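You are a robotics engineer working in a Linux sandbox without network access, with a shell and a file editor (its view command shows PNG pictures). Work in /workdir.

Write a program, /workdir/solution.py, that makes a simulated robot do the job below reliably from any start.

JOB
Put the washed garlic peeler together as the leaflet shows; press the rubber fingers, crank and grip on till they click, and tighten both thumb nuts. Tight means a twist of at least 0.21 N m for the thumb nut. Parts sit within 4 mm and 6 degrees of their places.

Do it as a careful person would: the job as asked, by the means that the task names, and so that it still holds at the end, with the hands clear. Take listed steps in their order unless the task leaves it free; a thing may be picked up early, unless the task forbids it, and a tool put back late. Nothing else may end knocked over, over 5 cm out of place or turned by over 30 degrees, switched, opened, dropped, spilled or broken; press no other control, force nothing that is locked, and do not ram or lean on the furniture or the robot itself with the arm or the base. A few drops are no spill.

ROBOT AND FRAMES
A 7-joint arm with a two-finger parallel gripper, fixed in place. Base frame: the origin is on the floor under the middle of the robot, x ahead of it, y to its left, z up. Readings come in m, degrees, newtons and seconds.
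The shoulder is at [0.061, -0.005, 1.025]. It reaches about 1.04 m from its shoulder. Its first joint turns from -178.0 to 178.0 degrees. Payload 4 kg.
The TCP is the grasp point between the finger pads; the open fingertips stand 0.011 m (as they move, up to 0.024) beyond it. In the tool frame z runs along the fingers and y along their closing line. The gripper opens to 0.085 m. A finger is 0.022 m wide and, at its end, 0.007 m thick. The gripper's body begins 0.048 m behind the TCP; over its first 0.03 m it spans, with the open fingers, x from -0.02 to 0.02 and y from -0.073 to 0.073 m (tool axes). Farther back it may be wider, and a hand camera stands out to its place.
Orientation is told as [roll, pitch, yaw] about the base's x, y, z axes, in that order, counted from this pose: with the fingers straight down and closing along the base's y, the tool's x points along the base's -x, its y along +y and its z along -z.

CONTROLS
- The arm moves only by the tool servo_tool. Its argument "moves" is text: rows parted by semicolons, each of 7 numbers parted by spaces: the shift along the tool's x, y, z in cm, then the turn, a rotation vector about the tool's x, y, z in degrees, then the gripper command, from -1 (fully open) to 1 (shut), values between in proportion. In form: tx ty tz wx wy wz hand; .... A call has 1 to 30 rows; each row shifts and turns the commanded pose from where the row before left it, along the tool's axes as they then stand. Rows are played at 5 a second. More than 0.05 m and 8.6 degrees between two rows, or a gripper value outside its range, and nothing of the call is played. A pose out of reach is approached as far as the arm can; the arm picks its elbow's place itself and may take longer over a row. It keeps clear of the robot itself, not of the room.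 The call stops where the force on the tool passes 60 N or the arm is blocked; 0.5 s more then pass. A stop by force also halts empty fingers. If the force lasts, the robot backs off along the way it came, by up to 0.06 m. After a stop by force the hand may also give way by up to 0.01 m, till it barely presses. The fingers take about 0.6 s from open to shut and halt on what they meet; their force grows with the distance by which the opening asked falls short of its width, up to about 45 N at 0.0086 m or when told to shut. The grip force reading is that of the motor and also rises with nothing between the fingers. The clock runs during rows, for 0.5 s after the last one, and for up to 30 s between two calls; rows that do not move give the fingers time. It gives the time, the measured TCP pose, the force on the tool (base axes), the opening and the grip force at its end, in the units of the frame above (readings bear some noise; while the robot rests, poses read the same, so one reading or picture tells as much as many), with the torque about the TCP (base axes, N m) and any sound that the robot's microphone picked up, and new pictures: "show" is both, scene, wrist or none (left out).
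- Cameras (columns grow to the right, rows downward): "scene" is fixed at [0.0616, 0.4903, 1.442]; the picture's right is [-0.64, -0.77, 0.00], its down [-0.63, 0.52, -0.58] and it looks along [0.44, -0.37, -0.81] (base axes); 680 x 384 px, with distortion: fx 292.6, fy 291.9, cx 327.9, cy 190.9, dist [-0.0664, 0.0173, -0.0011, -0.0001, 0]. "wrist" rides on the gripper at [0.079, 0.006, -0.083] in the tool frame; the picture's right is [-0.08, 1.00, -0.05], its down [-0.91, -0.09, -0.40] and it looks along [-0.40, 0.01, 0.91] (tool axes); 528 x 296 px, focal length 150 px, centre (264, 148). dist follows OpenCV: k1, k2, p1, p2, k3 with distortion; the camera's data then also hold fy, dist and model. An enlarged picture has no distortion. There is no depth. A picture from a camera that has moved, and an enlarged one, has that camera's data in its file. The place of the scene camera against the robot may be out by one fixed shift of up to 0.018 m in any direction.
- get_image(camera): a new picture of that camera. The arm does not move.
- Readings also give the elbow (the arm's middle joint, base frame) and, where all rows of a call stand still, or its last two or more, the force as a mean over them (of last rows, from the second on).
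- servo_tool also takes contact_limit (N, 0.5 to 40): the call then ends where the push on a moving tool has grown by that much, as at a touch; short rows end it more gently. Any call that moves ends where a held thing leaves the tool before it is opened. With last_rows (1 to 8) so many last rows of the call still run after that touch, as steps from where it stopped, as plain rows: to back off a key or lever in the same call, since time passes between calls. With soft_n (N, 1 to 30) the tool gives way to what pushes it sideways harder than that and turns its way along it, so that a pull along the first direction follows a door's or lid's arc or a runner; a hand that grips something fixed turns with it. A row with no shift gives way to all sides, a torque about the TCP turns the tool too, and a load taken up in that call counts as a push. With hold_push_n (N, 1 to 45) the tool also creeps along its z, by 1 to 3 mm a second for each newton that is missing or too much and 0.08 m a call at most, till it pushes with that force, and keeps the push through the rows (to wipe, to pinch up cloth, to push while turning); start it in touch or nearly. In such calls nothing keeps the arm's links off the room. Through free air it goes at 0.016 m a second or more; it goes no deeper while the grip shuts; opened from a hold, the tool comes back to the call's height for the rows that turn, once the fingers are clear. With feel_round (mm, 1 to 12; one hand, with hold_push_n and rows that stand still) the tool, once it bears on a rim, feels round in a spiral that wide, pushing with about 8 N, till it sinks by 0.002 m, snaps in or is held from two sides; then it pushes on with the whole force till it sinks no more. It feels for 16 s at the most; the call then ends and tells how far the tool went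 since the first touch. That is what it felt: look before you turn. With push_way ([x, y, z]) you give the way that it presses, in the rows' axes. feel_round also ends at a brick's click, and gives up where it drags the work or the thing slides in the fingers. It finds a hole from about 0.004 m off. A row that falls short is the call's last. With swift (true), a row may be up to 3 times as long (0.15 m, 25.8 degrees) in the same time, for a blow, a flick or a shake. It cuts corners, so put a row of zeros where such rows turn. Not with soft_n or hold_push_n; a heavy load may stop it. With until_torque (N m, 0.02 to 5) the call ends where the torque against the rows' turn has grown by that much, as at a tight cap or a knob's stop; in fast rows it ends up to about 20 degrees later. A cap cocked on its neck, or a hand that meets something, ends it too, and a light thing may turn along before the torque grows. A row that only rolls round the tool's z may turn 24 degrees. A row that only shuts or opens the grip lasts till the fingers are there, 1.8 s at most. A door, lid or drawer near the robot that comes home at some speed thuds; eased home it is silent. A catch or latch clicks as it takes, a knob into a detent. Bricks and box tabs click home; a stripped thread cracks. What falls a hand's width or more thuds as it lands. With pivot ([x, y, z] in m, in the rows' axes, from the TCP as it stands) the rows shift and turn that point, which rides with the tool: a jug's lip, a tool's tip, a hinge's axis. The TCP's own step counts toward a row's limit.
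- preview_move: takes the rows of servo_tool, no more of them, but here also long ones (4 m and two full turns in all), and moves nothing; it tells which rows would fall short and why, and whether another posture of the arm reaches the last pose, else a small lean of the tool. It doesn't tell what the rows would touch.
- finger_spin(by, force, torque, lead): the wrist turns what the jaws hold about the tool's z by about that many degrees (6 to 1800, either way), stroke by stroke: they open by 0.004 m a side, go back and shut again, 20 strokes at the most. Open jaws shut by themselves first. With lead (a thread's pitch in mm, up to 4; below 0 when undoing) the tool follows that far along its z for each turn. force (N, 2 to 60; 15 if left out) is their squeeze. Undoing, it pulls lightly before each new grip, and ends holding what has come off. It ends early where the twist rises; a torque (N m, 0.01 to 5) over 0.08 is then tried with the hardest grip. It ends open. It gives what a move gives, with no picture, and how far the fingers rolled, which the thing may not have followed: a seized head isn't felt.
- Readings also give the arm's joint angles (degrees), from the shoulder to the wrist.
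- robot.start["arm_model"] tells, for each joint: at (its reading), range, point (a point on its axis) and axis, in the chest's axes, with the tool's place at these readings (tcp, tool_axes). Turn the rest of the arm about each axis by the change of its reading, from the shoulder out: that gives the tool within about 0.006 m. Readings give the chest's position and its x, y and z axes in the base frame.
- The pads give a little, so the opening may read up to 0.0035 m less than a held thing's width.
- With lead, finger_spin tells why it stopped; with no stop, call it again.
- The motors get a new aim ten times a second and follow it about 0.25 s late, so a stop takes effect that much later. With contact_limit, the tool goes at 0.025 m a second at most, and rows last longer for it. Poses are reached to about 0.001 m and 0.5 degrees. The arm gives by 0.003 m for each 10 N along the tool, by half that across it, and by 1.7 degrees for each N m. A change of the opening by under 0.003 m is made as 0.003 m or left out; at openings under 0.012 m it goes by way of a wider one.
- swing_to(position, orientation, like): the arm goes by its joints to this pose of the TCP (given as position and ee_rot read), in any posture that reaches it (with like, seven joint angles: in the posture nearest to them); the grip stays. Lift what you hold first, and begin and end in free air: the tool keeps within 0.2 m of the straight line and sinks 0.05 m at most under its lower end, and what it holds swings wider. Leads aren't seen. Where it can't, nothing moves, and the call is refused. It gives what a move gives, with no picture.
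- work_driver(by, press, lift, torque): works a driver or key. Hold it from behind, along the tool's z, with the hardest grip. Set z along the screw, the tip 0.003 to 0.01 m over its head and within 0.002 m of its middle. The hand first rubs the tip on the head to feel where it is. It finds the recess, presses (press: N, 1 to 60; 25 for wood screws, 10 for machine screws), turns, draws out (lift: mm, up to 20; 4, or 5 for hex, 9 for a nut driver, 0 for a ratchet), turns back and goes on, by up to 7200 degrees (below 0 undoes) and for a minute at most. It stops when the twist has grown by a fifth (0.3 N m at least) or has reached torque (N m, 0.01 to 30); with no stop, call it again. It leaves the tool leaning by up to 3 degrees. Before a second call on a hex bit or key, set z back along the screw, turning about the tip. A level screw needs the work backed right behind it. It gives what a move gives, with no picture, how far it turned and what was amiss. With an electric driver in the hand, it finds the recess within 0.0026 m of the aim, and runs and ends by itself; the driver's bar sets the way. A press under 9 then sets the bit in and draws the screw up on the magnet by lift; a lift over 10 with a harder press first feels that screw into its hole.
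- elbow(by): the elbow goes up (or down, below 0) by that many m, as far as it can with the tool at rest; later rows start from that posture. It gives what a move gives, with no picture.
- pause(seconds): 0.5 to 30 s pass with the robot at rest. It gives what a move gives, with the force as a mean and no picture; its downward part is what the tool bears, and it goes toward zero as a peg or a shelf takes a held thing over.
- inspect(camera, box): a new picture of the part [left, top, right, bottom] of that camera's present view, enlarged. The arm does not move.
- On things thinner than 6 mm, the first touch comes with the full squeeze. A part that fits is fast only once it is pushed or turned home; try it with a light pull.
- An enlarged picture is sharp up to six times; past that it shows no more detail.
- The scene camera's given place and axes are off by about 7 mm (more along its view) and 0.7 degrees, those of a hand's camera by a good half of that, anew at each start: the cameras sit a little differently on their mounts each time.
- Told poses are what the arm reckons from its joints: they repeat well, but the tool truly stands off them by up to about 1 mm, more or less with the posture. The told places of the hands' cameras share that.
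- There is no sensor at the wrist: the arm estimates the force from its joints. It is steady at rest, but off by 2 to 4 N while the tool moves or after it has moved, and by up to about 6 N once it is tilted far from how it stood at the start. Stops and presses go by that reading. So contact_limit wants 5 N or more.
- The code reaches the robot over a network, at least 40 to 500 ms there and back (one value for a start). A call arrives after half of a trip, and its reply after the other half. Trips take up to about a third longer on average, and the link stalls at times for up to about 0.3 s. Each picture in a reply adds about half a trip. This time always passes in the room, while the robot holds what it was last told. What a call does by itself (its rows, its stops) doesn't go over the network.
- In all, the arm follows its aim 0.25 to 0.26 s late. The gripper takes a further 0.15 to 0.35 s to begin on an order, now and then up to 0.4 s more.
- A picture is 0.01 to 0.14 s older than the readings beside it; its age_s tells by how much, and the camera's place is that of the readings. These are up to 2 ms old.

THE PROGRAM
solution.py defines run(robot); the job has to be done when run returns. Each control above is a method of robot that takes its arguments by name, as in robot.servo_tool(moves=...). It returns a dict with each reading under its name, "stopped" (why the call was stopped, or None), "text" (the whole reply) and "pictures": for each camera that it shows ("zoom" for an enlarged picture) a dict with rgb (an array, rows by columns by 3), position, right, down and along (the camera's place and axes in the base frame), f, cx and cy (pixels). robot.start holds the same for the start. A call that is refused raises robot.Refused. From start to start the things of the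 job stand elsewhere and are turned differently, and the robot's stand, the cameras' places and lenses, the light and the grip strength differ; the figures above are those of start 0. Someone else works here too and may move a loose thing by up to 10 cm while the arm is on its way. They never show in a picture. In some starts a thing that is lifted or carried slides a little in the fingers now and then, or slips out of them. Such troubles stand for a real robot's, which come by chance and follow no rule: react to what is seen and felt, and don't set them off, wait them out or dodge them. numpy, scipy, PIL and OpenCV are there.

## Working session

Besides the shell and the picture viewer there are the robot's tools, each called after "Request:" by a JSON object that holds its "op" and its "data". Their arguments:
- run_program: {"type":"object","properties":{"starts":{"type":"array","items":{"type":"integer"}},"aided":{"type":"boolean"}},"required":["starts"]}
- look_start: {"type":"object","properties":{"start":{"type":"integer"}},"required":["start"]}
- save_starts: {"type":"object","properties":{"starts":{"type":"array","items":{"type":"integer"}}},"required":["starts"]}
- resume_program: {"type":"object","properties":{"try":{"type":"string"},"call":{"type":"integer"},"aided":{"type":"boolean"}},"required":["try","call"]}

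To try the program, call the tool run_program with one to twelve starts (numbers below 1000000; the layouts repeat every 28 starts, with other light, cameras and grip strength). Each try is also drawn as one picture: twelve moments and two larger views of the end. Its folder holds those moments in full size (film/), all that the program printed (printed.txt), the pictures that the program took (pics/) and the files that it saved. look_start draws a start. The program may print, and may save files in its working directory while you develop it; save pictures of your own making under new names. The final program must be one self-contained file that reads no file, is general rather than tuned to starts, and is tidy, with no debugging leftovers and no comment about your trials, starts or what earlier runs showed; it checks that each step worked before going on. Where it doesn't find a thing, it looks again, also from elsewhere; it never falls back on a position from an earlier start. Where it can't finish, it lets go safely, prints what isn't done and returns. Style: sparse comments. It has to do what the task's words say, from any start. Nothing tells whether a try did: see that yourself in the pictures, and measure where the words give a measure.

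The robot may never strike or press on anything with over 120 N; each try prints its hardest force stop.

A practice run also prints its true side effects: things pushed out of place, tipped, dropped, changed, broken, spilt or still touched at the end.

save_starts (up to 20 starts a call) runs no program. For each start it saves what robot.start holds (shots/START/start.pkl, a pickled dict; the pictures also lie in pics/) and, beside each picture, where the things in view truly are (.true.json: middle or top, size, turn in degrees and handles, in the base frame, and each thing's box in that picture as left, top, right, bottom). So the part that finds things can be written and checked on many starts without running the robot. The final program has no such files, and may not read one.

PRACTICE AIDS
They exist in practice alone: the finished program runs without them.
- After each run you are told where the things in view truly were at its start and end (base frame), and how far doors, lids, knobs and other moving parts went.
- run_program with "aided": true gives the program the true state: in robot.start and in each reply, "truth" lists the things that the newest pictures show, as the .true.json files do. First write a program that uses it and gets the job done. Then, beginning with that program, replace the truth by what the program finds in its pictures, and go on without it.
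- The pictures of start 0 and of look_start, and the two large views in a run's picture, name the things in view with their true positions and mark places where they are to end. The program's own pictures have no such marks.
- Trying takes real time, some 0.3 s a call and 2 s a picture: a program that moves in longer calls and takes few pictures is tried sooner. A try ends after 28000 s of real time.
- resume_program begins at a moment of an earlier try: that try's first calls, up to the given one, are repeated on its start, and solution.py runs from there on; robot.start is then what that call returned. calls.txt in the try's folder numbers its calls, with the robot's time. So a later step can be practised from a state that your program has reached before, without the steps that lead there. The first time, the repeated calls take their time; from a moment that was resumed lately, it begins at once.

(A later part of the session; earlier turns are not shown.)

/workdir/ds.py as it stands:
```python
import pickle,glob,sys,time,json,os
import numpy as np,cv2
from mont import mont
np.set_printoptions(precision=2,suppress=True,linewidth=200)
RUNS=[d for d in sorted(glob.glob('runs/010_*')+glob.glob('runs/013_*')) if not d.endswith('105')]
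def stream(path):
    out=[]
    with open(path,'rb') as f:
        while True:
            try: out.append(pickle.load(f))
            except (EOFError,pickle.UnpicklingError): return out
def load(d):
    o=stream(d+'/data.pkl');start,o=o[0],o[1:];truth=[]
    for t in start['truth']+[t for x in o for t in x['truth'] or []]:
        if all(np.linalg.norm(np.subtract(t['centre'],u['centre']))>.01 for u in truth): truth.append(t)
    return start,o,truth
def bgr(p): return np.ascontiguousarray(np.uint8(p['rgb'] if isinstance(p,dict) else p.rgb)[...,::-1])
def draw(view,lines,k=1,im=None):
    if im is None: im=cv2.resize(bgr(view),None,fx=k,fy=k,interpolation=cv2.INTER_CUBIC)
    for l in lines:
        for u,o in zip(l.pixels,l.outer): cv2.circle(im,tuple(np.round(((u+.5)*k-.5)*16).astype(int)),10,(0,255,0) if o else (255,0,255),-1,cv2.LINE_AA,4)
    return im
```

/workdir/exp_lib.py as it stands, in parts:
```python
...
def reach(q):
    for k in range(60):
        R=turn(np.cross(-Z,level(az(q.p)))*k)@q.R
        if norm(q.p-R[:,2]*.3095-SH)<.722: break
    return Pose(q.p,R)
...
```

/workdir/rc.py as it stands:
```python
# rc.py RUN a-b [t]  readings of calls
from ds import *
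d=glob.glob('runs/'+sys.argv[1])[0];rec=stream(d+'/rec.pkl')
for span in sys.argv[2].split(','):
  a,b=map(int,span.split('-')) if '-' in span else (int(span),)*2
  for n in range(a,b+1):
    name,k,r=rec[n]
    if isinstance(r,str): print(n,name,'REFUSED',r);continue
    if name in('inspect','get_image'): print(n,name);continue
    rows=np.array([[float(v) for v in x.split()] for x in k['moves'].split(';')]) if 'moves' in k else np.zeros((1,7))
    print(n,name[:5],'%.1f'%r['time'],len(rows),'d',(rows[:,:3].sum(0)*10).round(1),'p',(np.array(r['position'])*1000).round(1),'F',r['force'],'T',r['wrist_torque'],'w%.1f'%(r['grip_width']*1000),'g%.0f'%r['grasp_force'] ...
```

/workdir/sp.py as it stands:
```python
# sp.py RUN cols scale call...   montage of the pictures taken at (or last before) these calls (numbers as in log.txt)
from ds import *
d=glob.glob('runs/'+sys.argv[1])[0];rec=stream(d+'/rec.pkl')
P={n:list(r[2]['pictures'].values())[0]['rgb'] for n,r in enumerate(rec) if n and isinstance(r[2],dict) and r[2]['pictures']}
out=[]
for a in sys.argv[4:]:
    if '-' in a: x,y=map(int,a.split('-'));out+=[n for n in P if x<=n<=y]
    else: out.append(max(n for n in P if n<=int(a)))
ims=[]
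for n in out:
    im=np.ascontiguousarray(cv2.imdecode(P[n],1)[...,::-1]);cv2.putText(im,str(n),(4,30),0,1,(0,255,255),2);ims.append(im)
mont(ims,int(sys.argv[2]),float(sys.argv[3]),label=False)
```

Request:
{"op": "run_program", "data": {"starts": [141,142,143,145,146,147,148,149,150,151,152,153]}}

```text
start 141: the program ran to its end; ended at 1320 s after 598 calls; force stops 0; side effects: none; picture: runs/016_start141/film.png
truly, at the start (base frame, m): peeler base middle [0.435, 0.362, 0.804], turned 135.0 degrees; skin pan middle [0.596, 0.106, 0.758], turned -135.0 degrees; thrust collar middle [0.521, 0.525, 0.753], turned 145.0 degrees; rotor middle [0.695, 0.311, 0.8], turned -180.0 degrees; peeler drum middle [0.194, 0.416, 0.784], turned -48.0 degrees; peeler lid middle [0.313, 0.595, 0.759], turned 3.0 degrees; brass bush middle [0.361, 0.472, 0.756], turned 94.0 degrees; feed stopper middle [0.873, 0.289, 0.759], turned -142.0 degrees; rubber finger middle [0.416, 0.212, 0.755], turned -163.0 degrees; rubber finger middle [0.364, 0.739, 0.755], turned -104.0 degrees; rubber finger middle [0.436, 0.516, 0.755], turned 21.0 degrees; rubber finger middle [0.149, 0.603, 0.755], turned -87.0 degrees; rubber finger middle [0.273, 0.284, 0.755], turned -153.0 degrees; rubber finger middle [0.461, 0.656, 0.755], turned 0.0 degrees; thumb nut middle [0.57, 0.386, 0.754], turned 55.0 degrees; thumb nut middle [0.146, 0.645, 0.754], turned -14.0 degrees
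truly, at the end (base frame, m): peeler base middle [0.435, 0.362, 0.804], turned 135.0 degrees; skin pan middle [0.435, 0.363, 0.772], turned -90.0 degrees; rotor middle [0.435, 0.363, 0.837], turned -175.0 degrees; peeler drum middle [0.435, 0.363, 0.802], turned -77.0 degrees; peeler lid middle [0.435, 0.363, 0.851], turned -45.0 degrees; brass bush middle [0.435, 0.363, 0.847], turned 19.0 degrees; feed stopper middle [0.408, 0.335, 0.863], turned -53.0 degrees; thumb nut middle [0.376, 0.421, 0.852], turned -39.0 degrees; thumb nut middle [0.493, 0.304, 0.852], turned -108.0 degrees; crank middle [0.487, 0.201, 0.757], turned 18.0 degrees; crank grip middle [0.836, 0.336, 0.76], turned 157.0 degrees
Trying again: a nut is tight short of the lid
Trying again: a nut is tight short of the lid
Stopped: a nut is tight short of the lid. Not done: nut, crank, grip

start 142: the program ran to its end; ended at 1146 s after 613 calls; force stops 0; side effects: none; picture: runs/016_start142/film.png
truly, at the start (base frame, m): peeler base middle [0.436, 0.362, 0.796], turned -48.0 degrees; skin pan middle [0.31, 0.532, 0.749], turned 141.0 degrees; thrust collar middle [0.254, 0.691, 0.744], turned -139.0 degrees; rotor middle [0.226, 0.407, 0.791], turned -40.0 degrees; peeler drum middle [0.633, 0.29, 0.776], turned -40.0 degrees; peeler lid middle [0.541, 0.107, 0.75], turned 9.0 degrees; brass bush middle [0.517, 0.522, 0.747], turned 45.0 degrees; feed stopper middle [0.077, 0.62, 0.75], turned 173.0 degrees; rubber finger middle [0.347, 0.208, 0.746], turned -5.0 degrees; rubber finger middle [0.309, 0.318, 0.746], turned -69.0 degrees; rubber finger middle [0.166, 0.519, 0.746], turned -22.0 degrees; rubber finger middle [0.051, 0.524, 0.746], turned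 -96.0 degrees; rubber finger middle [0.497, 0.566, 0.746], turned 26.0 degrees; rubber finger middle [0.865, 0.414, 0.746], turned -101.0 degrees; thumb nut middle [0.7, 0.153, 0.745], turned -38.0 degrees; thumb nut middle [0.232, 0.771, 0.745], turned -82.0 degrees
truly, at the end (base frame, m): peeler base middle [0.437, 0.362, 0.796], turned -48.0 degrees; skin pan middle [0.436, 0.362, 0.763], turned 126.0 degrees; peeler drum middle [0.437, 0.363, 0.793], turned -85.0 degrees; peeler lid middle [0.437, 0.362, 0.842], turned 132.0 degrees; brass bush middle [0.436, 0.363, 0.839], turned 59.0 degrees; feed stopper middle [0.466, 0.39, 0.854], turned 158.0 degrees; thumb nut middle [0.38, 0.423, 0.844], turned 140.0 degrees; thumb nut middle [0.493, 0.3, 0.843], turned 99.0 degrees; crank middle [0.416, 0.385, 0.881], turned 132.0 degrees; crank grip middle [0.397, 0.407, 0.893], turned -75.0 degrees
the finger isn't seen in its place
the finger isn't seen in its place
The peeler is together.

start 143: the program ran to its end; ended at 1216 s after 621 calls; force stops 0; side effects: none; picture: runs/016_start143/film.png
truly, at the start (base frame, m): peeler base middle [0.518, 0.358, 0.788], turned -30.0 degrees; skin pan middle [0.365, 0.515, 0.744], turned -63.0 degrees; thrust collar middle [0.108, 0.403, 0.74], turned -98.0 degrees; rotor middle [0.726, 0.182, 0.784], turned -53.0 degrees; peeler drum middle [0.326, 0.35, 0.769], turned 77.0 degrees; peeler lid middle [0.621, -0.026, 0.745], turned 125.0 degrees; brass bush middle [0.589, 0.43, 0.742], turned -51.0 degrees; feed stopper middle [0.535, 0.173, 0.745], turned 50.0 degrees; rubber finger middle [0.337, 0.155, 0.741], turned 150.0 degrees; rubber finger middle [0.162, 0.453, 0.741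], turned 143.0 degrees; rubber finger middle [0.373, 0.141, 0.741], turned 159.0 degrees; rubber finger middle [0.252, 0.519, 0.741], turned -156.0 degrees; rubber finger middle [0.469, 0.166, 0.741], turned -105.0 degrees; rubber finger middle [0.424, 0.199, 0.741], turned 145.0 degrees; thumb nut middle [0.367, 0.266, 0.74], turned 61.0 degrees; thumb nut middle [0.382, 0.725, 0.74], turned 155.0 degrees
truly, at the end (base frame, m): peeler base middle [0.518, 0.358, 0.788], turned -30.0 degrees; skin pan middle [0.519, 0.359, 0.757], turned 177.0 degrees; rotor middle [0.518, 0.358, 0.82], turned -58.0 degrees; peeler drum middle [0.519, 0.359, 0.786], turned -44.0 degrees; peeler lid middle [0.519, 0.358, 0.832], turned 150.0 degrees; brass bush middle [0.518, 0.358, 0.829], turned -41.0 degrees; feed stopper middle [0.538, 0.391, 0.843], turned 110.0 degrees; thumb nut middle [0.451, 0.398, 0.833], turned -14.0 degrees; thumb nut middle [0.586, 0.318, 0.833], turned 54.0 degrees; crank middle [0.494, 0.373, 0.868], turned 148.0 degrees; crank grip middle [0.471, 0.388, 0.88], turned -75.0 degrees
the finger doesn't click
The peeler is together.

start 145: the program ran to its end; ended at 445 s after 171 calls; force stops 0; side effects: none; picture: runs/016_start145/film.png
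truly, at the start (base frame, m): peeler base middle [0.569, -0.21, 0.798], turned -91.0 degrees; skin pan middle [0.371, -0.378, 0.755], turned 158.0 degrees; thrust collar middle [0.393, -0.074, 0.75], turned 142.0 degrees; rotor middle [0.406, 0.024, 0.794], turned -169.0 degrees; peeler drum middle [0.522, -0.391, 0.779], turned -20.0 degrees; peeler lid middle [0.391, -0.168, 0.756], turned -122.0 degrees; brass bush middle [0.341, -0.077, 0.752], turned 113.0 degrees; feed stopper middle [0.546, -0.066, 0.756], turned -164.0 degrees; rubber finger middle [0.573, 0.073, 0.752], turned 8.0 degrees; rubber finger middle [0.576, 0.125, 0.752], turned -8.0 degrees; rubber finger middle [0.368, 0.212, 0.752], turned 110.0 degrees; rubber finger middle [0.601, 0.002, 0.752], turned -54.0 degrees; rubber finger middle [0.465, -0.608, 0.752], turned 172.0 degrees; rubber finger middle [0.637, 0.274, 0.752], turned -73.0 degrees; thumb nut middle [0.278, -0.213, 0.751], turned 152.0 degrees; thumb nut middle [0.299, -0.134, 0.751], turned 91.0 degrees
truly, at the end (base frame, m): peeler base middle [0.569, -0.21, 0.798], turned -91.0 degrees; skin pan middle [0.568, -0.21, 0.768], turned -169.0 degrees; thrust collar middle [0.569, -0.21, 0.774], turned 158.0 degrees; rotor middle [0.443, 0.033, 0.794], turned -90.0 degrees; peeler drum middle [0.522, -0.391, 0.779], turned -20.0 degrees; peeler lid middle [0.391, -0.168, 0.756], turned -122.0 degrees; brass bush middle [0.341, -0.077, 0.752], turned 113.0 degrees; feed stopper middle [0.546, -0.066, 0.756], turned -164.0 degrees; rubber finger middle [0.573, 0.073, 0.752], turned 8.0 degrees; rubber finger middle [0.576, 0.125, 0.752], turned -8.0 degrees; rubber finger middle [0.368, 0.212, 0.752], turned 110.0 degrees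; rubber finger middle [0.601, 0.002, 0.752], turned -54.0 degrees; rubber finger middle [0.465, -0.608, 0.752], turned 172.0 degrees; rubber finger middle [0.637, 0.274, 0.752], turned -73.0 degrees; thumb nut middle [0.278, -0.213, 0.751], turned 152.0 degrees; thumb nut middle [0.299, -0.134, 0.751], turned 91.0 degrees
Trying again: the rotor doesn't go on
Trying again: the rotor doesn't go on
Trying again: the rotor doesn't go on
Trying again: the rotor doesn't go on
Trying again: the rotor doesn't go on
Trying again: the rotor doesn't go on
Stopped: the rotor doesn't go on. Not done: rotor, finger, finger, finger, finger, finger, finger, drum, lid, bush, stopper, nut, nut, crank, grip

start 146: the program ran to its end; ended at 1367 s after 600 calls; force stops 0; side effects: none; picture: runs/016_start146/film.png
truly, at the start (base frame, m): peeler base middle [0.441, -0.114, 0.799], turned -87.0 degrees; skin pan middle [0.347, -0.368, 0.755], turned 70.0 degrees; thrust collar middle [0.341, -0.231, 0.75], turned -125.0 degrees; rotor middle [0.349, 0.086, 0.795], turned 103.0 degrees; peeler drum middle [0.563, -0.307, 0.78], turned -68.0 degrees; peeler lid middle [0.522, 0.172, 0.756], turned -2.0 degrees; brass bush middle [0.34, -0.031, 0.752], turned 67.0 degrees; feed stopper middle [0.586, -0.026, 0.756], turned 113.0 degrees; rubber finger middle [0.667, 0.169, 0.752], turned -65.0 degrees; rubber finger middle [0.551, -0.553, 0.752], turned -58.0 degrees; rubber finger middle [0.294, 0.197, 0.752], turned 173.0 degrees; rubber finger middle [0.682, -0.158, 0.752], turned 16.0 degrees; rubber finger middle [0.341, 0.19, 0.752], turned 173.0 degrees; rubber finger middle [0.317, -0.145, 0.752], turned 174.0 degrees; thumb nut middle [0.439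, 0.081, 0.751], turned 45.0 degrees; thumb nut middle [0.452, 0.345, 0.751], turned 27.0 degrees
truly, at the end (base frame, m): peeler base middle [0.441, -0.114, 0.799], turned -87.0 degrees; skin pan middle [0.441, -0.113, 0.768], turned -170.0 degrees; rotor middle [0.441, -0.114, 0.831], turned 107.0 degrees; peeler drum middle [0.441, -0.113, 0.797], turned -68.0 degrees; peeler lid middle [0.442, -0.114, 0.844], turned 93.0 degrees; brass bush middle [0.442, -0.113, 0.841], turned 172.0 degrees; feed stopper middle [0.48, -0.112, 0.856], turned 83.0 degrees; thumb nut middle [0.437, -0.034, 0.845], turned -170.0 degrees; thumb nut middle [0.445, -0.194, 0.845], turned 112.0 degrees; crank middle [0.44, -0.085, 0.881], turned 93.0 degrees; crank grip middle [0.439, -0.057, 0.894], turned -165.0 degrees; leaflet middle [0.811, -0.061, 0.872], turned -89.0 degrees
Trying again: the finger isn't where it was seen
The peeler is together.

start 147: the program ran to its end; ended at 1331 s after 650 calls; force stops 0; side effects: none; picture: runs/016_start147/film.png
truly, at the start (base frame, m): peeler base middle [0.481, -0.156, 0.794], turned -92.0 degrees; skin pan middle [0.489, 0.067, 0.75], turned -68.0 degrees; thrust collar middle [0.656, -0.303, 0.745], turned -40.0 degrees; rotor middle [0.483, -0.418, 0.789], turned -149.0 degrees; peeler drum middle [0.505, 0.298, 0.775], turned 74.0 degrees; peeler lid middle [0.307, -0.299, 0.751], turned -72.0 degrees; brass bush middle [0.629, -0.232, 0.747], turned -86.0 degrees; feed stopper middle [0.312, 0.093, 0.751], turned -19.0 degrees; rubber finger middle [0.681, -0.137, 0.747], turned 42.0 degrees; rubber finger middle [0.276, 0.007, 0.747], turned 9.0 degrees; rubber finger middle [0.476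, -0.561, 0.747], turned -8.0 degrees; rubber finger middle [0.747, 0.168, 0.747], turned -137.0 degrees; rubber finger middle [0.612, -0.13, 0.747], turned -82.0 degrees; rubber finger middle [0.578, -0.19, 0.747], turned 0.0 degrees; thumb nut middle [0.679, 0.185, 0.746], turned -94.0 degrees; thumb nut middle [0.404, 0.034, 0.746], turned 121.0 degrees
truly, at the end (base frame, m): peeler base middle [0.481, -0.156, 0.794], turned -92.0 degrees; skin pan middle [0.481, -0.156, 0.763], turned -129.0 degrees; rotor middle [0.481, -0.156, 0.825], turned -150.0 degrees; peeler drum middle [0.481, -0.157, 0.791], turned -75.0 degrees; peeler lid middle [0.481, -0.156, 0.838], turned 88.0 degrees; brass bush middle [0.481, -0.156, 0.835], turned -117.0 degrees; feed stopper middle [0.519, -0.158, 0.849], turned -33.0 degrees; thumb nut middle [0.478, -0.235, 0.839], turned 86.0 degrees; thumb nut middle [0.483, -0.077, 0.839], turned 15.0 degrees; crank middle [0.483, -0.128, 0.874], turned 86.0 degrees; crank grip middle [0.485, -0.1, 0.886], turned -165.0 degrees
Trying again: the nut isn't where it was seen
The peeler is together.

start 148: the program ran to its end; ended at 1262 s after 635 calls; force stops 0; side effects: none; picture: runs/016_start148/film.png
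truly, at the start (base frame, m): peeler base middle [0.515, -0.212, 0.802], turned 179.0 degrees; skin pan middle [0.563, 0.0, 0.758], turned -117.0 degrees; thrust collar middle [0.328, -0.122, 0.753], turned 64.0 degrees; rotor middle [0.576, -0.396, 0.798], turned -142.0 degrees; peeler drum middle [0.375, 0.038, 0.783], turned -113.0 degrees; peeler lid middle [0.355, -0.485, 0.759], turned -58.0 degrees; brass bush middle [0.707, 0.131, 0.755], turned -158.0 degrees; feed stopper middle [0.494, 0.205, 0.759], turned -174.0 degrees; rubber finger middle [0.651, -0.189, 0.754], turned 18.0 degrees; rubber finger middle [0.389, 0.145, 0.754], turned -2.0 degrees; rubber finger middle [0.488, -0.609, 0.754], turned 131.0 degrees; rubber finger middle [0.356, -0.217, 0.754], turned 170.0 degrees; rubber finger middle [0.427, -0.039, 0.754], turned -59.0 degrees; rubber finger middle [0.542, 0.102, 0.754], turned -129.0 degrees; thumb nut middle [0.699, 0.052, 0.754], turned 0.0 degrees; thumb nut middle [0.498, -0.107, 0.754], turned -77.0 degrees
truly, at the end (base frame, m): peeler base middle [0.515, -0.212, 0.802], turned 179.0 degrees; skin pan middle [0.516, -0.212, 0.771], turned -146.0 degrees; rotor middle [0.516, -0.212, 0.834], turned -125.0 degrees; peeler drum middle [0.517, -0.212, 0.8], turned -158.0 degrees; peeler lid middle [0.515, -0.213, 0.846], turned -1.0 degrees; brass bush middle [0.516, -0.213, 0.844], turned 81.0 degrees; feed stopper middle [0.515, -0.251, 0.858], turned 170.0 degrees; thumb nut middle [0.595, -0.213, 0.847], turned -65.0 degrees; thumb nut middle [0.436, -0.211, 0.847], turned 104.0 degrees; crank middle [0.544, -0.213, 0.883], turned -1.0 degrees; crank grip middle [0.572, -0.213, 0.895], turned 179.0 degrees
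The peeler is together.

start 149: the program ran to its end; ended at 1264 s after 630 calls; force stops 0; side effects: none; picture: runs/016_start149/film.png
truly, at the start (base frame, m): peeler base middle [0.389, 0.356, 0.792], turned -55.0 degrees; skin pan middle [0.483, 0.127, 0.749], turned -51.0 degrees; thrust collar middle [0.181, 0.408, 0.744], turned 35.0 degrees; rotor middle [0.077, 0.559, 0.788], turned 21.0 degrees; peeler drum middle [0.63, 0.269, 0.773], turned 59.0 degrees; peeler lid middle [0.239, 0.536, 0.75], turned -28.0 degrees; brass bush middle [0.514, 0.272, 0.747], turned -103.0 degrees; feed stopper middle [0.554, 0.356, 0.75], turned 88.0 degrees; rubber finger middle [0.213, 0.649, 0.746], turned 6.0 degrees; rubber finger middle [0.206, 0.28, 0.746], turned -109.0 degrees; rubber finger middle [0.124, 0.666, 0.746], turned 127.0 degrees; rubber finger middle [0.395, 0.626, 0.746], turned -173.0 degrees; rubber finger middle [0.761, 0.292, 0.746], turned -146.0 degrees; rubber finger middle [0.299, 0.649, 0.746], turned -43.0 degrees; thumb nut middle [0.441, 0.489, 0.745], turned 51.0 degrees; thumb nut middle [0.154, 0.459, 0.745], turned 56.0 degrees
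truly, at the end (base frame, m): peeler base middle [0.389, 0.357, 0.792], turned -55.0 degrees; skin pan middle [0.389, 0.357, 0.762], turned 39.0 degrees; rotor middle [0.39, 0.356, 0.823], turned 26.0 degrees; peeler lid middle [0.389, 0.357, 0.836], turned -55.0 degrees; brass bush middle [0.39, 0.357, 0.833], turned -86.0 degrees; feed stopper middle [0.36, 0.336, 0.847], turned 103.0 degrees; thumb nut middle [0.345, 0.42, 0.837], turned 177.0 degrees; thumb nut middle [0.434, 0.293, 0.837], turned 113.0 degrees; crank middle [0.406, 0.334, 0.871], turned -54.0 degrees; crank grip middle [0.422, 0.312, 0.883], turned -67.0 degrees
Trying again: the arm was stopped on its way: stopped in row 1: the held thing left the tool; the commanded pose is now the measured one
the grip isn't seen in its place
The peeler is together.

start 150: the program ran to its end; ended at 365 s after 253 calls; force stops 0; side effects: peeler finger5 is still touched; picture: runs/016_start150/film.png
truly, at the start (base frame, m): peeler base middle [0.098, 0.496, 0.803], turned 3.0 degrees; skin pan middle [-0.146, 0.532, 0.76], turned 122.0 degrees; thrust collar middle [-0.331, 0.511, 0.755], turned -179.0 degrees; rotor middle [-0.154, 0.336, 0.799], turned -4.0 degrees; peeler drum middle [0.24, 0.675, 0.785], turned -171.0 degrees; peeler lid middle [0.303, 0.454, 0.761], turned 176.0 degrees; brass bush middle [0.154, 0.372, 0.758], turned 144.0 degrees; feed stopper middle [0.371, 0.579, 0.761], turned -174.0 degrees; rubber finger middle [0.071, 0.606, 0.757], turned 165.0 degrees; rubber finger middle [-0.316, 0.586, 0.757], turned -93.0 degrees; rubber finger middle [-0.279, 0.495, 0.757], turned 11.0 degrees; rubber finger middle [0.08, 0.374, 0.757], turned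 -5.0 degrees; rubber finger middle [0.04, 0.664, 0.757], turned -62.0 degrees; rubber finger middle [-0.047, 0.318, 0.757], turned -89.0 degrees; thumb nut middle [-0.094, 0.413, 0.756], turned -173.0 degrees; thumb nut middle [0.054, 0.316, 0.756], turned -65.0 degrees
truly, at the end (base frame, m): peeler base middle [0.098, 0.496, 0.803], turned 3.0 degrees; skin pan middle [0.098, 0.496, 0.773], turned -133.0 degrees; rotor middle [0.099, 0.496, 0.835], turned -6.0 degrees; peeler drum middle [0.24, 0.675, 0.785], turned -171.0 degrees; peeler lid middle [0.303, 0.454, 0.761], turned 176.0 degrees; brass bush middle [0.154, 0.372, 0.758], turned 144.0 degrees; feed stopper middle [0.371, 0.579, 0.761], turned -174.0 degrees; rubber finger middle [0.134, 0.492, 0.803], turned -128.0 degrees; rubber finger middle [-0.316, 0.586, 0.757], turned -93.0 degrees; rubber finger middle [-0.279, 0.495, 0.757], turned 11.0 degrees; rubber finger middle [0.119, 0.524, 0.803], turned 103.0 degrees; rubber finger middle [0.084, 0.528, 0.803], turned 29.0 degrees; rubber finger middle [-0.032, 0.361, 0.799], turned 130.0 degrees; thumb nut middle [-0.094, 0.413, 0.756], turned -173.0 degrees; thumb nut middle [0.054, 0.316, 0.756], turned -65.0 degrees; crank middle [0.427, 0.482, 0.759], turned 106.0 degrees
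Trying again: the arm was stopped on its way: out of reach
Trying again: the arm was stopped on its way: out of reach
Trying again: the arm was stopped on its way: out of reach
Trying again: the arm was stopped on its way: out of reach
Trying again: the arm was stopped on its way: out of reach
Trying again: the arm was stopped on its way: out of reach
Trying again: the arm was stopped on its way: out of reach
Stopped: the arm was stopped on its way: out of reach. Not done: finger, finger, finger, drum, lid, bush, stopper, nut, nut, crank, grip
Trying again: the arm was stopped on its way: out of reach
The hand couldn't withdraw: the arm was stopped on its way: out of reach

start 151: the program ran to its end; ended at 1130 s after 589 calls; force stops 0; side effects: none; picture: runs/016_start151/film.png
truly, at the start (base frame, m): peeler base middle [0.514, -0.048, 0.794], turned -178.0 degrees; skin pan middle [0.503, 0.212, 0.749], turned 180.0 degrees; thrust collar middle [0.46, 0.086, 0.744], turned 24.0 degrees; rotor middle [0.315, 0.193, 0.79], turned -124.0 degrees; peeler drum middle [0.532, -0.213, 0.775], turned -97.0 degrees; peeler lid middle [0.353, -0.329, 0.75], turned 36.0 degrees; brass bush middle [0.411, -0.192, 0.747], turned 91.0 degrees; feed stopper middle [0.574, -0.313, 0.75], turned -103.0 degrees; rubber finger middle [0.31, -0.099, 0.746], turned 82.0 degrees; rubber finger middle [0.439, 0.313, 0.746], turned 155.0 degrees; rubber finger middle [0.326, -0.033, 0.746], turned -40.0 degrees; rubber finger middle [0.651, 0.246, 0.746], turned -116.0 degrees; rubber finger middle [0.564, 0.08, 0.746], turned -92.0 degrees; rubber finger middle [0.283, 0.012, 0.746], turned 33.0 degrees; thumb nut middle [0.379, -0.133, 0.745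], turned 20.0 degrees; thumb nut middle [0.371, 0.327, 0.745], turned 85.0 degrees
truly, at the end (base frame, m): peeler base middle [0.514, -0.048, 0.794], turned -178.0 degrees; skin pan middle [0.514, -0.048, 0.763], turned -135.0 degrees; rotor middle [0.514, -0.048, 0.827], turned -120.0 degrees; peeler drum middle [0.515, -0.048, 0.792], turned -142.0 degrees; peeler lid middle [0.514, -0.048, 0.84], turned 2.0 degrees; brass bush middle [0.515, -0.048, 0.837], turned -14.0 degrees; feed stopper middle [0.515, -0.086, 0.851], turned -73.0 degrees; thumb nut middle [0.595, -0.045, 0.841], turned -168.0 degrees; thumb nut middle [0.433, -0.05, 0.841], turned 154.0 degrees; crank middle [0.543, -0.047, 0.877], turned 1.0 degrees; crank grip middle [0.571, -0.046, 0.89], turned 180.0 degrees
The peeler is together.

start 152: the program ran to its end; ended at 1364 s after 596 calls; force stops 0; side effects: none; picture: runs/016_start152/film.png
truly, at the start (base frame, m): peeler base middle [0.472, 0.296, 0.804], turned -42.0 degrees; skin pan middle [0.386, 0.462, 0.76], turned -22.0 degrees; thrust collar middle [0.777, 0.19, 0.755], turned -99.0 degrees; rotor middle [0.211, 0.313, 0.8], turned -55.0 degrees; peeler drum middle [0.615, 0.363, 0.785], turned 64.0 degrees; peeler lid middle [0.55, 0.0, 0.761], turned -22.0 degrees; brass bush middle [0.402, 0.171, 0.758], turned 115.0 degrees; feed stopper middle [0.364, 0.643, 0.761], turned -37.0 degrees; rubber finger middle [0.283, 0.175, 0.757], turned -164.0 degrees; rubber finger middle [0.308, 0.253, 0.757], turned 62.0 degrees; rubber finger middle [0.238, 0.49, 0.757], turned 0.0 degrees; rubber finger middle [0.29, 0.535, 0.757], turned -4.0 degrees; rubber finger middle [0.721, -0.079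, 0.757], turned 46.0 degrees; rubber finger middle [0.37, 0.227, 0.757], turned 41.0 degrees; thumb nut middle [0.487, 0.557, 0.756], turned 161.0 degrees; thumb nut middle [0.075, 0.445, 0.756], turned 124.0 degrees
truly, at the end (base frame, m): peeler base middle [0.472, 0.296, 0.804], turned -42.0 degrees; skin pan middle [0.471, 0.296, 0.773], turned 83.0 degrees; rotor middle [0.471, 0.297, 0.836], turned -43.0 degrees; peeler drum middle [0.472, 0.296, 0.802], turned 18.0 degrees; peeler lid middle [0.472, 0.297, 0.849], turned 138.0 degrees; brass bush middle [0.472, 0.297, 0.846], turned 174.0 degrees; feed stopper middle [0.498, 0.325, 0.86], turned -97.0 degrees; thumb nut middle [0.412, 0.349, 0.85], turned 55.0 degrees; thumb nut middle [0.531, 0.243, 0.85], turned -46.0 degrees; crank middle [0.451, 0.316, 0.885], turned 137.0 degrees; crank grip middle [0.43, 0.335, 0.898], turned -74.0 degrees
Trying again: the grip isn't where it was seen
The peeler is together.

start 153: the program ran to its end; ended at 1190 s after 661 calls; force stops 0; side effects: none; picture: runs/016_start153/film.png
truly, at the start (base frame, m): peeler base middle [0.484, 0.379, 0.801], turned -124.0 degrees; skin pan middle [0.611, 0.034, 0.756], turned 163.0 degrees; thrust collar middle [0.321, 0.347, 0.751], turned -168.0 degrees; rotor middle [0.694, 0.34, 0.797], turned 87.0 degrees; peeler drum middle [0.193, 0.449, 0.782], turned 156.0 degrees; peeler lid middle [0.358, 0.552, 0.757], turned 83.0 degrees; brass bush middle [0.291, 0.671, 0.753], turned 166.0 degrees; feed stopper middle [0.106, 0.639, 0.757], turned 105.0 degrees; rubber finger middle [0.334, 0.28, 0.752], turned -32.0 degrees; rubber finger middle [0.423, 0.207, 0.752], turned -158.0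 degrees; rubber finger middle [0.31, 0.774, 0.752], turned -118.0 degrees; rubber finger middle [0.192, 0.614, 0.752], turned 68.0 degrees; rubber finger middle [0.317, 0.237, 0.752], turned 126.0 degrees; rubber finger middle [0.818, 0.27, 0.752], turned -7.0 degrees; thumb nut middle [0.176, 0.58, 0.752], turned -115.0 degrees; thumb nut middle [0.555, 0.214, 0.752], turned -97.0 degrees
truly, at the end (base frame, m): peeler base middle [0.484, 0.379, 0.801], turned -124.0 degrees; skin pan middle [0.484, 0.379, 0.769], turned -47.0 degrees; rotor middle [0.485, 0.38, 0.835], turned 92.0 degrees; peeler drum middle [0.484, 0.378, 0.799], turned 127.0 degrees; peeler lid middle [0.485, 0.379, 0.848], turned 56.0 degrees; brass bush middle [0.485, 0.38, 0.845], turned 121.0 degrees; feed stopper middle [0.518, 0.357, 0.86], turned 0.0 degrees; thumb nut middle [0.438, 0.311, 0.849], turned 173.0 degrees; thumb nut middle [0.531, 0.447, 0.849], turned -117.0 degrees; crank middle [0.502, 0.405, 0.885], turned 56.0 degrees; crank grip middle [0.519, 0.429, 0.898], turned -81.0 degrees
The peeler is together.
```

```bash
cd /workdir
grep "measure_nut\|calibrate" runs/016_start141/log.txt | cut -c1-200; grep -h calibrate runs/016*/log.txt runs/015*/log.txt | cut -c1-150; echo; sed -n 2,45p runs/016_start145/log.txt | cut -c1-200
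```

```text
  28   35.6 p019 calibrate E [ 1.7 -0.9 -6.3] [-0.1  0.3 -0.3] base [435.1 361.3 746.7] 135.1 scale 0.9883 q 0.98
 465  714.0 p130 measure_nut gap 7.16 nut [ 83.8  -0.6 107.1] tilt 0.1 lid dz 1.9
 473  791.0 p132 measure_nut gap 4.66 nut [ 84.   -0.5 104. ] tilt 0.1 lid dz 1.2
 481  867.9 p134 measure_nut gap 1.80 nut [ 83.9  -0.4 101. ] tilt 0.2 lid dz 1.2
 489  905.2 p136 measure_nut gap -0.16 nut [83.9 -0.4 99.3] tilt 0.5 lid dz 1.4
 511  934.9 p144 measure_nut gap 7.35 nut [-84.5  -1.2 107.6] tilt 0.6 lid dz 2.1
 519 1012.5 p146 measure_nut gap 3.94 nut [-84.4  -0.4 103.3] tilt 0.6 lid dz 1.3
 527 1089.5 p148 measure_nut gap 0.78 nut [-84.3  -0.4 100.2] tilt 0.4 lid dz 1.4
 543 1181.8 p150 measure_nut gap 2.67 nut [82.9 -1.  99.8] tilt 0.4 lid dz -0.9
 547 1185.8 p152 measure_nut gap 0.04 nut [-84.4  -0.6  98.9] tilt 0.4 lid dz 0.8
 552 1191.0 p154 measure_nut gap 0.39 nut [-84.4  -0.9  99.2] tilt 0.2 lid dz 0.8
 568 1247.2 p156 measure_nut gap 2.32 nut [83.1 -0.6 99.5] tilt 0.2 lid dz -0.8
 572 1251.0 p158 measure_nut gap -0.14 nut [-84.7  -1.   99.5] tilt 0.6 lid dz 1.6
 577 1256.3 p160 measure_nut gap 0.17 nut [-84.4  -0.8  99.4] tilt 0.4 lid dz 1.2
 593 1313.6 p162 measure_nut gap 2.14 nut [82.9 -0.7 99. ] tilt 0.1 lid dz -1.1
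 597 1317.5 p164 measure_nut gap 0.41 nut [-84.5  -0.5  98.8] tilt 0.3 lid dz 0.4
  28   35.6 p019 calibrate E [ 1.7 -0.9 -6.3] [-0.1  0.3 -0.3] base [435.1 361.3 746.7] 135.1 scale 0.9883 q 0.98
  28   32.0 p019 calibrate E [0.4 3.1 4.7] [-0.3 -0.3 -0.2] base [436.3 361.5 738.4] 132.3 scale 0.9919 q 0.98
  28   36.1 p019 calibrate E [-3.1 -3.   6.6] [-0.2  0.3  0. ] base [517.9 358.2 733.4] 149.6 scale 0.9380 q 0.97
  28   29.5 p019 calibrate E [ 1.7 -0.4 -3.4] [ 0.1 -0.2  0.2] base [ 568.6 -211.   743.7] 89.0 scale 0.9285 q 0.88
  28   40.1 p019 calibrate E [2.  0.5 1.5] [0.1 0.3 0. ] base [ 440.4 -113.7  743.8] 93.0 scale 0.9563 q 0.99
  28   36.4 p019 calibrate E [ 4.4  1.2 -0.5] [ 0.1 -0.  -0.5] base [ 479.6 -156.2  740. ] 88.1 scale 0.9359 q 0.97
  28   29.8 p019 calibrate E [ 0.9 -0.9  7.5] [-0.5  0.6  0.1] base [ 515.1 -211.8  746.7] 179.0 scale 0.9477 q 0.97
  28   34.0 p019 calibrate E [ 1.3 -0.9  4.9] [0.2 0.  0.1] base [388.9 356.2 738.7] 124.9 scale 0.9255 q 0.99
  28   34.1 p019 calibrate E [ 0.1 -0.1  5.6] [-0.2  0.1 -0.1] base [ 98.9 496.  750. ] 2.6 scale 0.9284 q 0.90
  28   29.3 p019 calibrate E [-2.2 -2.5 -2.7] [-0.5  0.1 -0. ] base [513.9 -47.6 738.3] 1.8 scale 0.9669 q 0.98
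  28   43.7 p019 calibrate E [-1.6  0.  -5.4] [-0.1 -0.2  0. ] base [471.3 295.6 749.2] 138.3 scale 0.9490 q 0.99
  28   32.1 p019 calibrate E [-0.5  4.1  1.6] [-0.2 -0.2 -0.2] base [484.7 378.6 744. ] 55.9 scale 0.9864 q 0.97
  28   36.4 p019 calibrate E [-0.8  1.2 -0.1] [-0.3  0.1 -0.1] base [507.1 340.  737. ] 131.6 scale 0.9745 q 0.98
  28   34.0 p019 calibrate E [ 1.6 -2.3 -0.7] [-0.3  0.   0.3] base [534.6 -71.6 734. ] 7.0 scale 0.9633 q 0.98

  28   29.5 p019 take_stock stopper[545 -66 755] tilt0 s0.93, lid[ 391 -169  756] tilt0 s0.92, finger[601   1 751] tilt90 s0.85, finger[637 273 751] tilt90 s0.84, drum[ 522 -391  779] tilt0 s0.84, fin
  30   41.1 p020 grasp cost 0.2 att [  0.   0.   0. -39.] w17 r0.49
  32   43.4 p021 examine pan[ 370 -378  754] tilt0 s0.85
  36   47.7 p022 check_hold pan change [-0.1  0.1 -0.4] [ 0.  -0.2  0. ] score 0.83 w 16.4
  37   48.8 p022 fetch pan moved [-0.2  0.5 -0.3] yaw 0.0, tool err [0.1 0.1 0.6] [-0.1  0.  -0.1] width 16.4/16.7 j [-41  42  16  97 -15  43 -26]
  39   51.6 p023 sight base shift [-80. -80.] moved [-0.   0.3  0. ] yaw -0.0 score 0.92
  41   53.5 p024 check_hold pan change [-0.2 -0.  -0. ] [0.1 0.2 0. ] score 0.83 w 16.4
  43   58.0 p024 lower err [-0.3 -0.1  1.4] [ 0.1 -0.   0. ] F [-0.9 -0.5  2. ]
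  46   60.1 p025 confirm [-0.5  0.   0. ] [0. 0. 0.] score 0.83
  46   60.1 p025 insert pan short -0.1 att [ -0.   0.   0. -37.] cpu 8 ======
  48   62.9 p026 grasp cost 0.9 att [  0.   0.   0. -47.] w20 r0.34
  50   65.8 p027 examine collar[393 -75 749] tilt0 s0.82
  54   69.6 p028 check_hold collar change [-0.3  0.  -0.1] [ 0. -0.  0.] score 0.56 w 20.0
  55   70.7 p028 fetch collar moved [ 0.5 -0.7 -0.3] yaw 0.0, tool err [-1.   0.2 -0.3] [-0. -0. -0.] width 20.0/20.4 j [ -8  30   6 126  -8  24 -39]
  57   73.3 p029 sight base shift [-40.   0.] moved [ 0.  -0.1  0. ] yaw 0.0 score 0.90
  59   74.8 p030 check_hold collar change [-0.2 -0.   0.2] [ 0.  -0.3  0. ] score 0.68 w 20.0
  61   78.9 p030 lower err [ 0.5 -0.   1.3] [ 0.1  0.2 -0. ] F [-0.4 -0.7  2.9]
  64   81.1 p031 confirm [ 0.5 -0.2 -0. ] [ 0.  0. -0.] score 0.68
  64   81.1 p031 insert collar short -0.2 att [ -0.  -0.   0. -22.] cpu 9 ======
  66   84.2 p032 grasp cost 0.1 att [ 0.  0.  0. -3.] w11 r0.35
  68   85.5 p033 examine rotor[406  23 793] tilt0 s0.85
  72   91.2 p034 check_hold rotor change [-0.3 -0.2 -0.4] [ 0.3 -0.4 -0.4] score 0.82 w 10.9
  73   92.3 p034 fetch rotor moved [-0.3 -0.1 -0. ] yaw 2.3, tool err [0.2 0.3 0. ] [-0.3 -0.4 -0.3] width 10.9/11.1 j [ -1  24  -7 122   6  34  -7]
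  75   95.1 p035 sight base shift [-120.    0.] moved [-0.2  0.   0. ] yaw -0.0 score 0.93
  77   97.0 p036 check_hold rotor change [ 0.2  0.1 -0.2] [-0.1 -0.1  0.1] score 0.76 w 10.9
  79  100.7 p036    > servo_tool {'contact_limit': 8} z860.9 F [0.5, -0.7, -0.4] w10.9 stopped in row 11: touch
  80  102.1 p036    > servo_tool {'contact_limit': 8} z860.9 F [0.6, -0.5, 0.9] w10.9 stopped in row 4: touch
  80  102.1 p036 lower err [ 0.3 -0.2  7.6] [0.1 0.1 0.1] F [ 0.6 -0.5  0.9]
  81  119.3 p036    > servo_tool {'hold_push_n': 8, 'feel_round': 4} z860.7 F [5.0, 1.4, 5.5] w10.9 the tool went since the first touch: [-0.0012, -0.0001, -0.0001]
  82  120.9 p036    > servo_tool {'contact_limit': 8} z860.8 F [0.6, 0.5, -0.3] w10.9 stopped in row 5: touch
  82  120.9 p036 lower err [0.1 0.2 7.5] [ 0.2 -0.4 -0.6] F [ 0.6  0.5 -0.3]
  83  138.0 p036    > servo_tool {'hold_push_n': 8, 'feel_round': 4} z860.5 F [4.3, -5.7, 6.4] w10.9 the tool went since the first touch: [-0.0013, 0.0014, 0.0]
  84  139.9 p036    > servo_tool {'contact_limit': 8} z860.7 F [0.1, -0.6, 0.7] w10.9 stopped in row 5: touch
  84  139.9 p036 lower err [ 1.1 -0.2  7.4] [-0.4 -0.3 -0.3] F [ 0.1 -0.6  0.7]
  85  140.7 p036 TROUBLE the rotor doesn't go on
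  88  143.4 p037 sight base shift [-120.    0.] moved [0.1 0.2 0. ] yaw 0.0 score 0.92
  90  145.4 p038 check_hold rotor change [0.9 0.2 0.1] [-0.1  0.3  0.5] score 0.52 w 10.9
  92  148.9 p038    > servo_tool {'contact_limit': 8} z860.5 F [1.3, 1.2, -0.3] w10.9 stopped in row 10: touch
  93  150.5 p038    > servo_tool {'contact_limit': 8} z860.5 F [-1.6, 0.0, -1.6] w10.9 stopped in row 5: touch
  93  150.5 p038 lower err [ 0.3 -0.2  7.1] [0.  0.1 0.1] F [-1.6  0.  -1.6]
  94  167.7 p038    > servo_tool {'hold_push_n': 8, 'feel_round': 4} z860.6 F [5.7, -4.8, 3.7] w10.9 the tool went since the first touch: [-0.0015, 0.0012, 0.0]
  95  169.3 p038    > servo_tool {'contact_limit': 8} z860.6 F [1.9, 0.9, -0.3] w10.9 stopped in row 5: touch
  95  169.3 p038 lower err [ 0.2 -0.5  7.2] [-0.4 -0.6 -0.4] F [ 1.9  0.9 -0.3]
  96  186.5 p038    > servo_tool {'hold_push_n': 8, 'feel_round': 4} z860.5 F [5.0, -6.0, 5.6] w10.9 the tool went since the first touch: [-0.0005, 0.0013, -0.0001]
```

Request:
{"op": "resume_program", "data": {"try": "015_start0", "call": 526}}

```text
start 0: the program ran to its end; ended at 1427 s after 160 calls; force stops 0; side effects: none; picture: runs/017_start0/film.png
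truly, at the start (base frame, m): peeler base middle [0.507, 0.339, 0.793], turned -48.0 degrees; skin pan middle [0.455, 0.555, 0.748], turned -112.0 degrees; thrust collar middle [0.351, 0.449, 0.743], turned 113.0 degrees; rotor middle [0.311, 0.344, 0.789], turned -70.0 degrees; peeler drum middle [0.724, 0.243, 0.773], turned 131.0 degrees; peeler lid middle [0.63, 0.102, 0.749], turned 121.0 degrees; brass bush middle [0.686, 0.375, 0.745], turned -141.0 degrees; feed stopper middle [0.287, 0.621, 0.749], turned -111.0 degrees; rubber finger middle [0.787, -0.025, 0.744], turned 142.0 degrees; rubber finger middle [0.172, 0.44, 0.744], turned 137.0 degrees; rubber finger middle [0.175, 0.562, 0.744], turned -106.0 degrees; rubber finger middle [0.226, 0.483, 0.744], turned -146.0 degrees; rubber finger middle [0.312, 0.771, 0.744], turned 57.0 degrees; rubber finger middle [0.646, 0.425, 0.744], turned 24.0 degrees; thumb nut middle [0.339, 0.211, 0.744], turned -86.0 degrees; thumb nut middle [0.274, 0.706, 0.744], turned 137.0 degrees
truly, at the end (base frame, m): peeler base middle [0.507, 0.339, 0.793], turned -49.0 degrees; skin pan middle [0.507, 0.34, 0.761], turned 157.0 degrees; rotor middle [0.507, 0.339, 0.826], turned -64.0 degrees; peeler drum middle [0.507, 0.341, 0.791], turned -171.0 degrees; peeler lid middle [0.508, 0.339, 0.839], turned 131.0 degrees; brass bush middle [0.508, 0.339, 0.838], turned -96.0 degrees; feed stopper middle [0.537, 0.365, 0.852], turned -81.0 degrees; rubber finger middle [0.544, 0.337, 0.792], turned -114.0 degrees; thumb nut middle [0.453, 0.4, 0.84], turned 72.0 degrees; thumb nut middle [0.561, 0.278, 0.84], turned -99.0 degrees; crank middle [0.618, -0.035, 0.747], turned -130.0 degrees; leaflet middle [0.759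, 0.554, 0.87], turned -45.0 degrees
```

```bash
cd /workdir; cat runs/017_start0/log.txt | cut -c1-420; python sp.py 016_start145 4 0.55 50 54 64 68 72 75 77 88
```

```text
  17 1158.4 p000 air -153.8:0.25 -155.1:0.26 -156.2:0.29 -157.1:0.29 -156.2:0.34 -155.1:0.31 -154.2:0.31 -153.3:0.30 -152.3:0.30 -151.3:0.28 -150.3:0.38 -148.9:0.32 -149.8:0.32 -150.8:0.30 -151.8:0.33 -152.8:0.31
  34 1176.2 p000 undo -153.3:-0.10 -153.2:0.12 -152.7:-0.37 -152.2:-0.35 -151.8:-0.29 -151.4:-0.29 -150.8:0.01 -149.3:-0.36 -147.3:-0.29 -145.2:-0.21 -143.1:-0.10 -134.8:-0.16 -126.3:-0.07 -119.0:-0.33
  37 1191.0 p000    > finger_spin {'by': 720, 'torque': 0.3, 'lead': 1.25} z861.4 F [-1.0, -2.4, 0.1] w39.5 fingers rolled: 0.0 | strokes: 2 | stopped: the twist at the wrist rose to the torque asked for
  53 1207.0 p000 undo -152.9:-0.02 -152.9:0.17 -152.6:-0.01 -152.2:-0.08 -151.7:-0.15 -151.1:-0.18 -150.7:0.01 -149.1:-0.32 -147.1:-0.39 -145.2:-0.53 -143.1:-0.42 -135.0:-0.35 -126.9:-0.01 -118.5:-0.01
  56 1221.9 p000    > finger_spin {'by': 720, 'torque': 0.45, 'lead': 1.25} z860.1 F [-0.4, -1.6, 1.8] w39.2 fingers rolled: 1.0 | strokes: 2 | stopped: the twist at the wrist rose to the torque asked for
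  72 1237.5 p000 undo -153.2:-0.07 -153.0:-0.07 -152.3:0.28 -151.9:-0.02 -151.6:0.25 -150.8:0.13 -150.4:-0.09 -148.5:-0.07 -146.3:0.10 -144.3:-0.05 -142.4:0.17 -134.5:0.05 -126.2:0.04 -118.3:-0.04
  75 1255.9 p000    > finger_spin {'by': 720, 'torque': 0.6, 'lead': 1.25} z861.2 F [0.2, -1.4, 0.9] w39.5 fingers rolled: 47.0 | strokes: 2 | stopped: the twist at the wrist rose to the torque asked for
  91 1271.7 p000 undo -152.9:-0.12 -152.8:0.07 -152.3:0.01 -151.9:0.12 -151.6:-0.23 -151.1:0.14 -150.6:-0.19 -148.4:-0.19 -146.4:-0.11 -144.5:-0.12 -142.4:-0.10 -135.0:-0.33 -126.7:-0.07 -118.5:0.00
  94 1314.3 p000    > finger_spin {'by': 720, 'torque': 0.9, 'lead': 1.25} z860.8 F [-0.5, -2.3, 1.9] w40.3 fingers rolled: 239.0 | strokes: 5 | stopped: it turns too hard, or the strokes slip, at about 0.78 N m
 110 1331.7 p000 undo -153.1:0.44 -153.0:0.05 -152.7:-0.02 -152.2:-0.09 -151.4:0.00 -151.0:0.02 -150.7:-0.16 -148.8:-0.06 -146.4:-0.02 -144.7:-0.15 -142.4:-0.02 -134.9:-0.24 -126.7:-0.16 -118.8:-0.16
 113 1374.9 p000    > finger_spin {'by': 720, 'torque': 1.4, 'lead': 1.25} z861.1 F [-0.7, -0.8, 0.3] w39.9 fingers rolled: 213.0 | strokes: 5 | stopped: it turns too hard, or the strokes slip, at about 0.57 N m
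 129 1392.0 p000 undo -152.9:-0.10 -152.7:-0.14 -152.3:-0.23 -152.1:-0.09 -151.3:-0.11 -150.9:-0.05 -150.4:-0.07 -148.7:-0.04 -146.2:0.05 -144.7:-0.05 -142.7:-0.10 -135.0:-0.43 -126.8:-0.22 -118.6:-0.11
 158 1422.7 p000 tighten -152.6:0.02 -154.6:0.43 -157.9:0.53 -160.8:0.48 -163.6:0.55 -166.8:0.47 -169.5:0.63 -172.4:0.44 -175.3:0.65 -178.5:0.46 178.3:0.58 175.1:0.47 172.0:0.45 169.3:0.34 166.1:0.31 163.0:0.25 160.0:0.42 157.2:0.65 154.6:0.77 151.8:0.61 148.6:0.65 145.4:0.48 142.3:0.53 139.2:0.39 136.2:0.29 133.0:0.27
```

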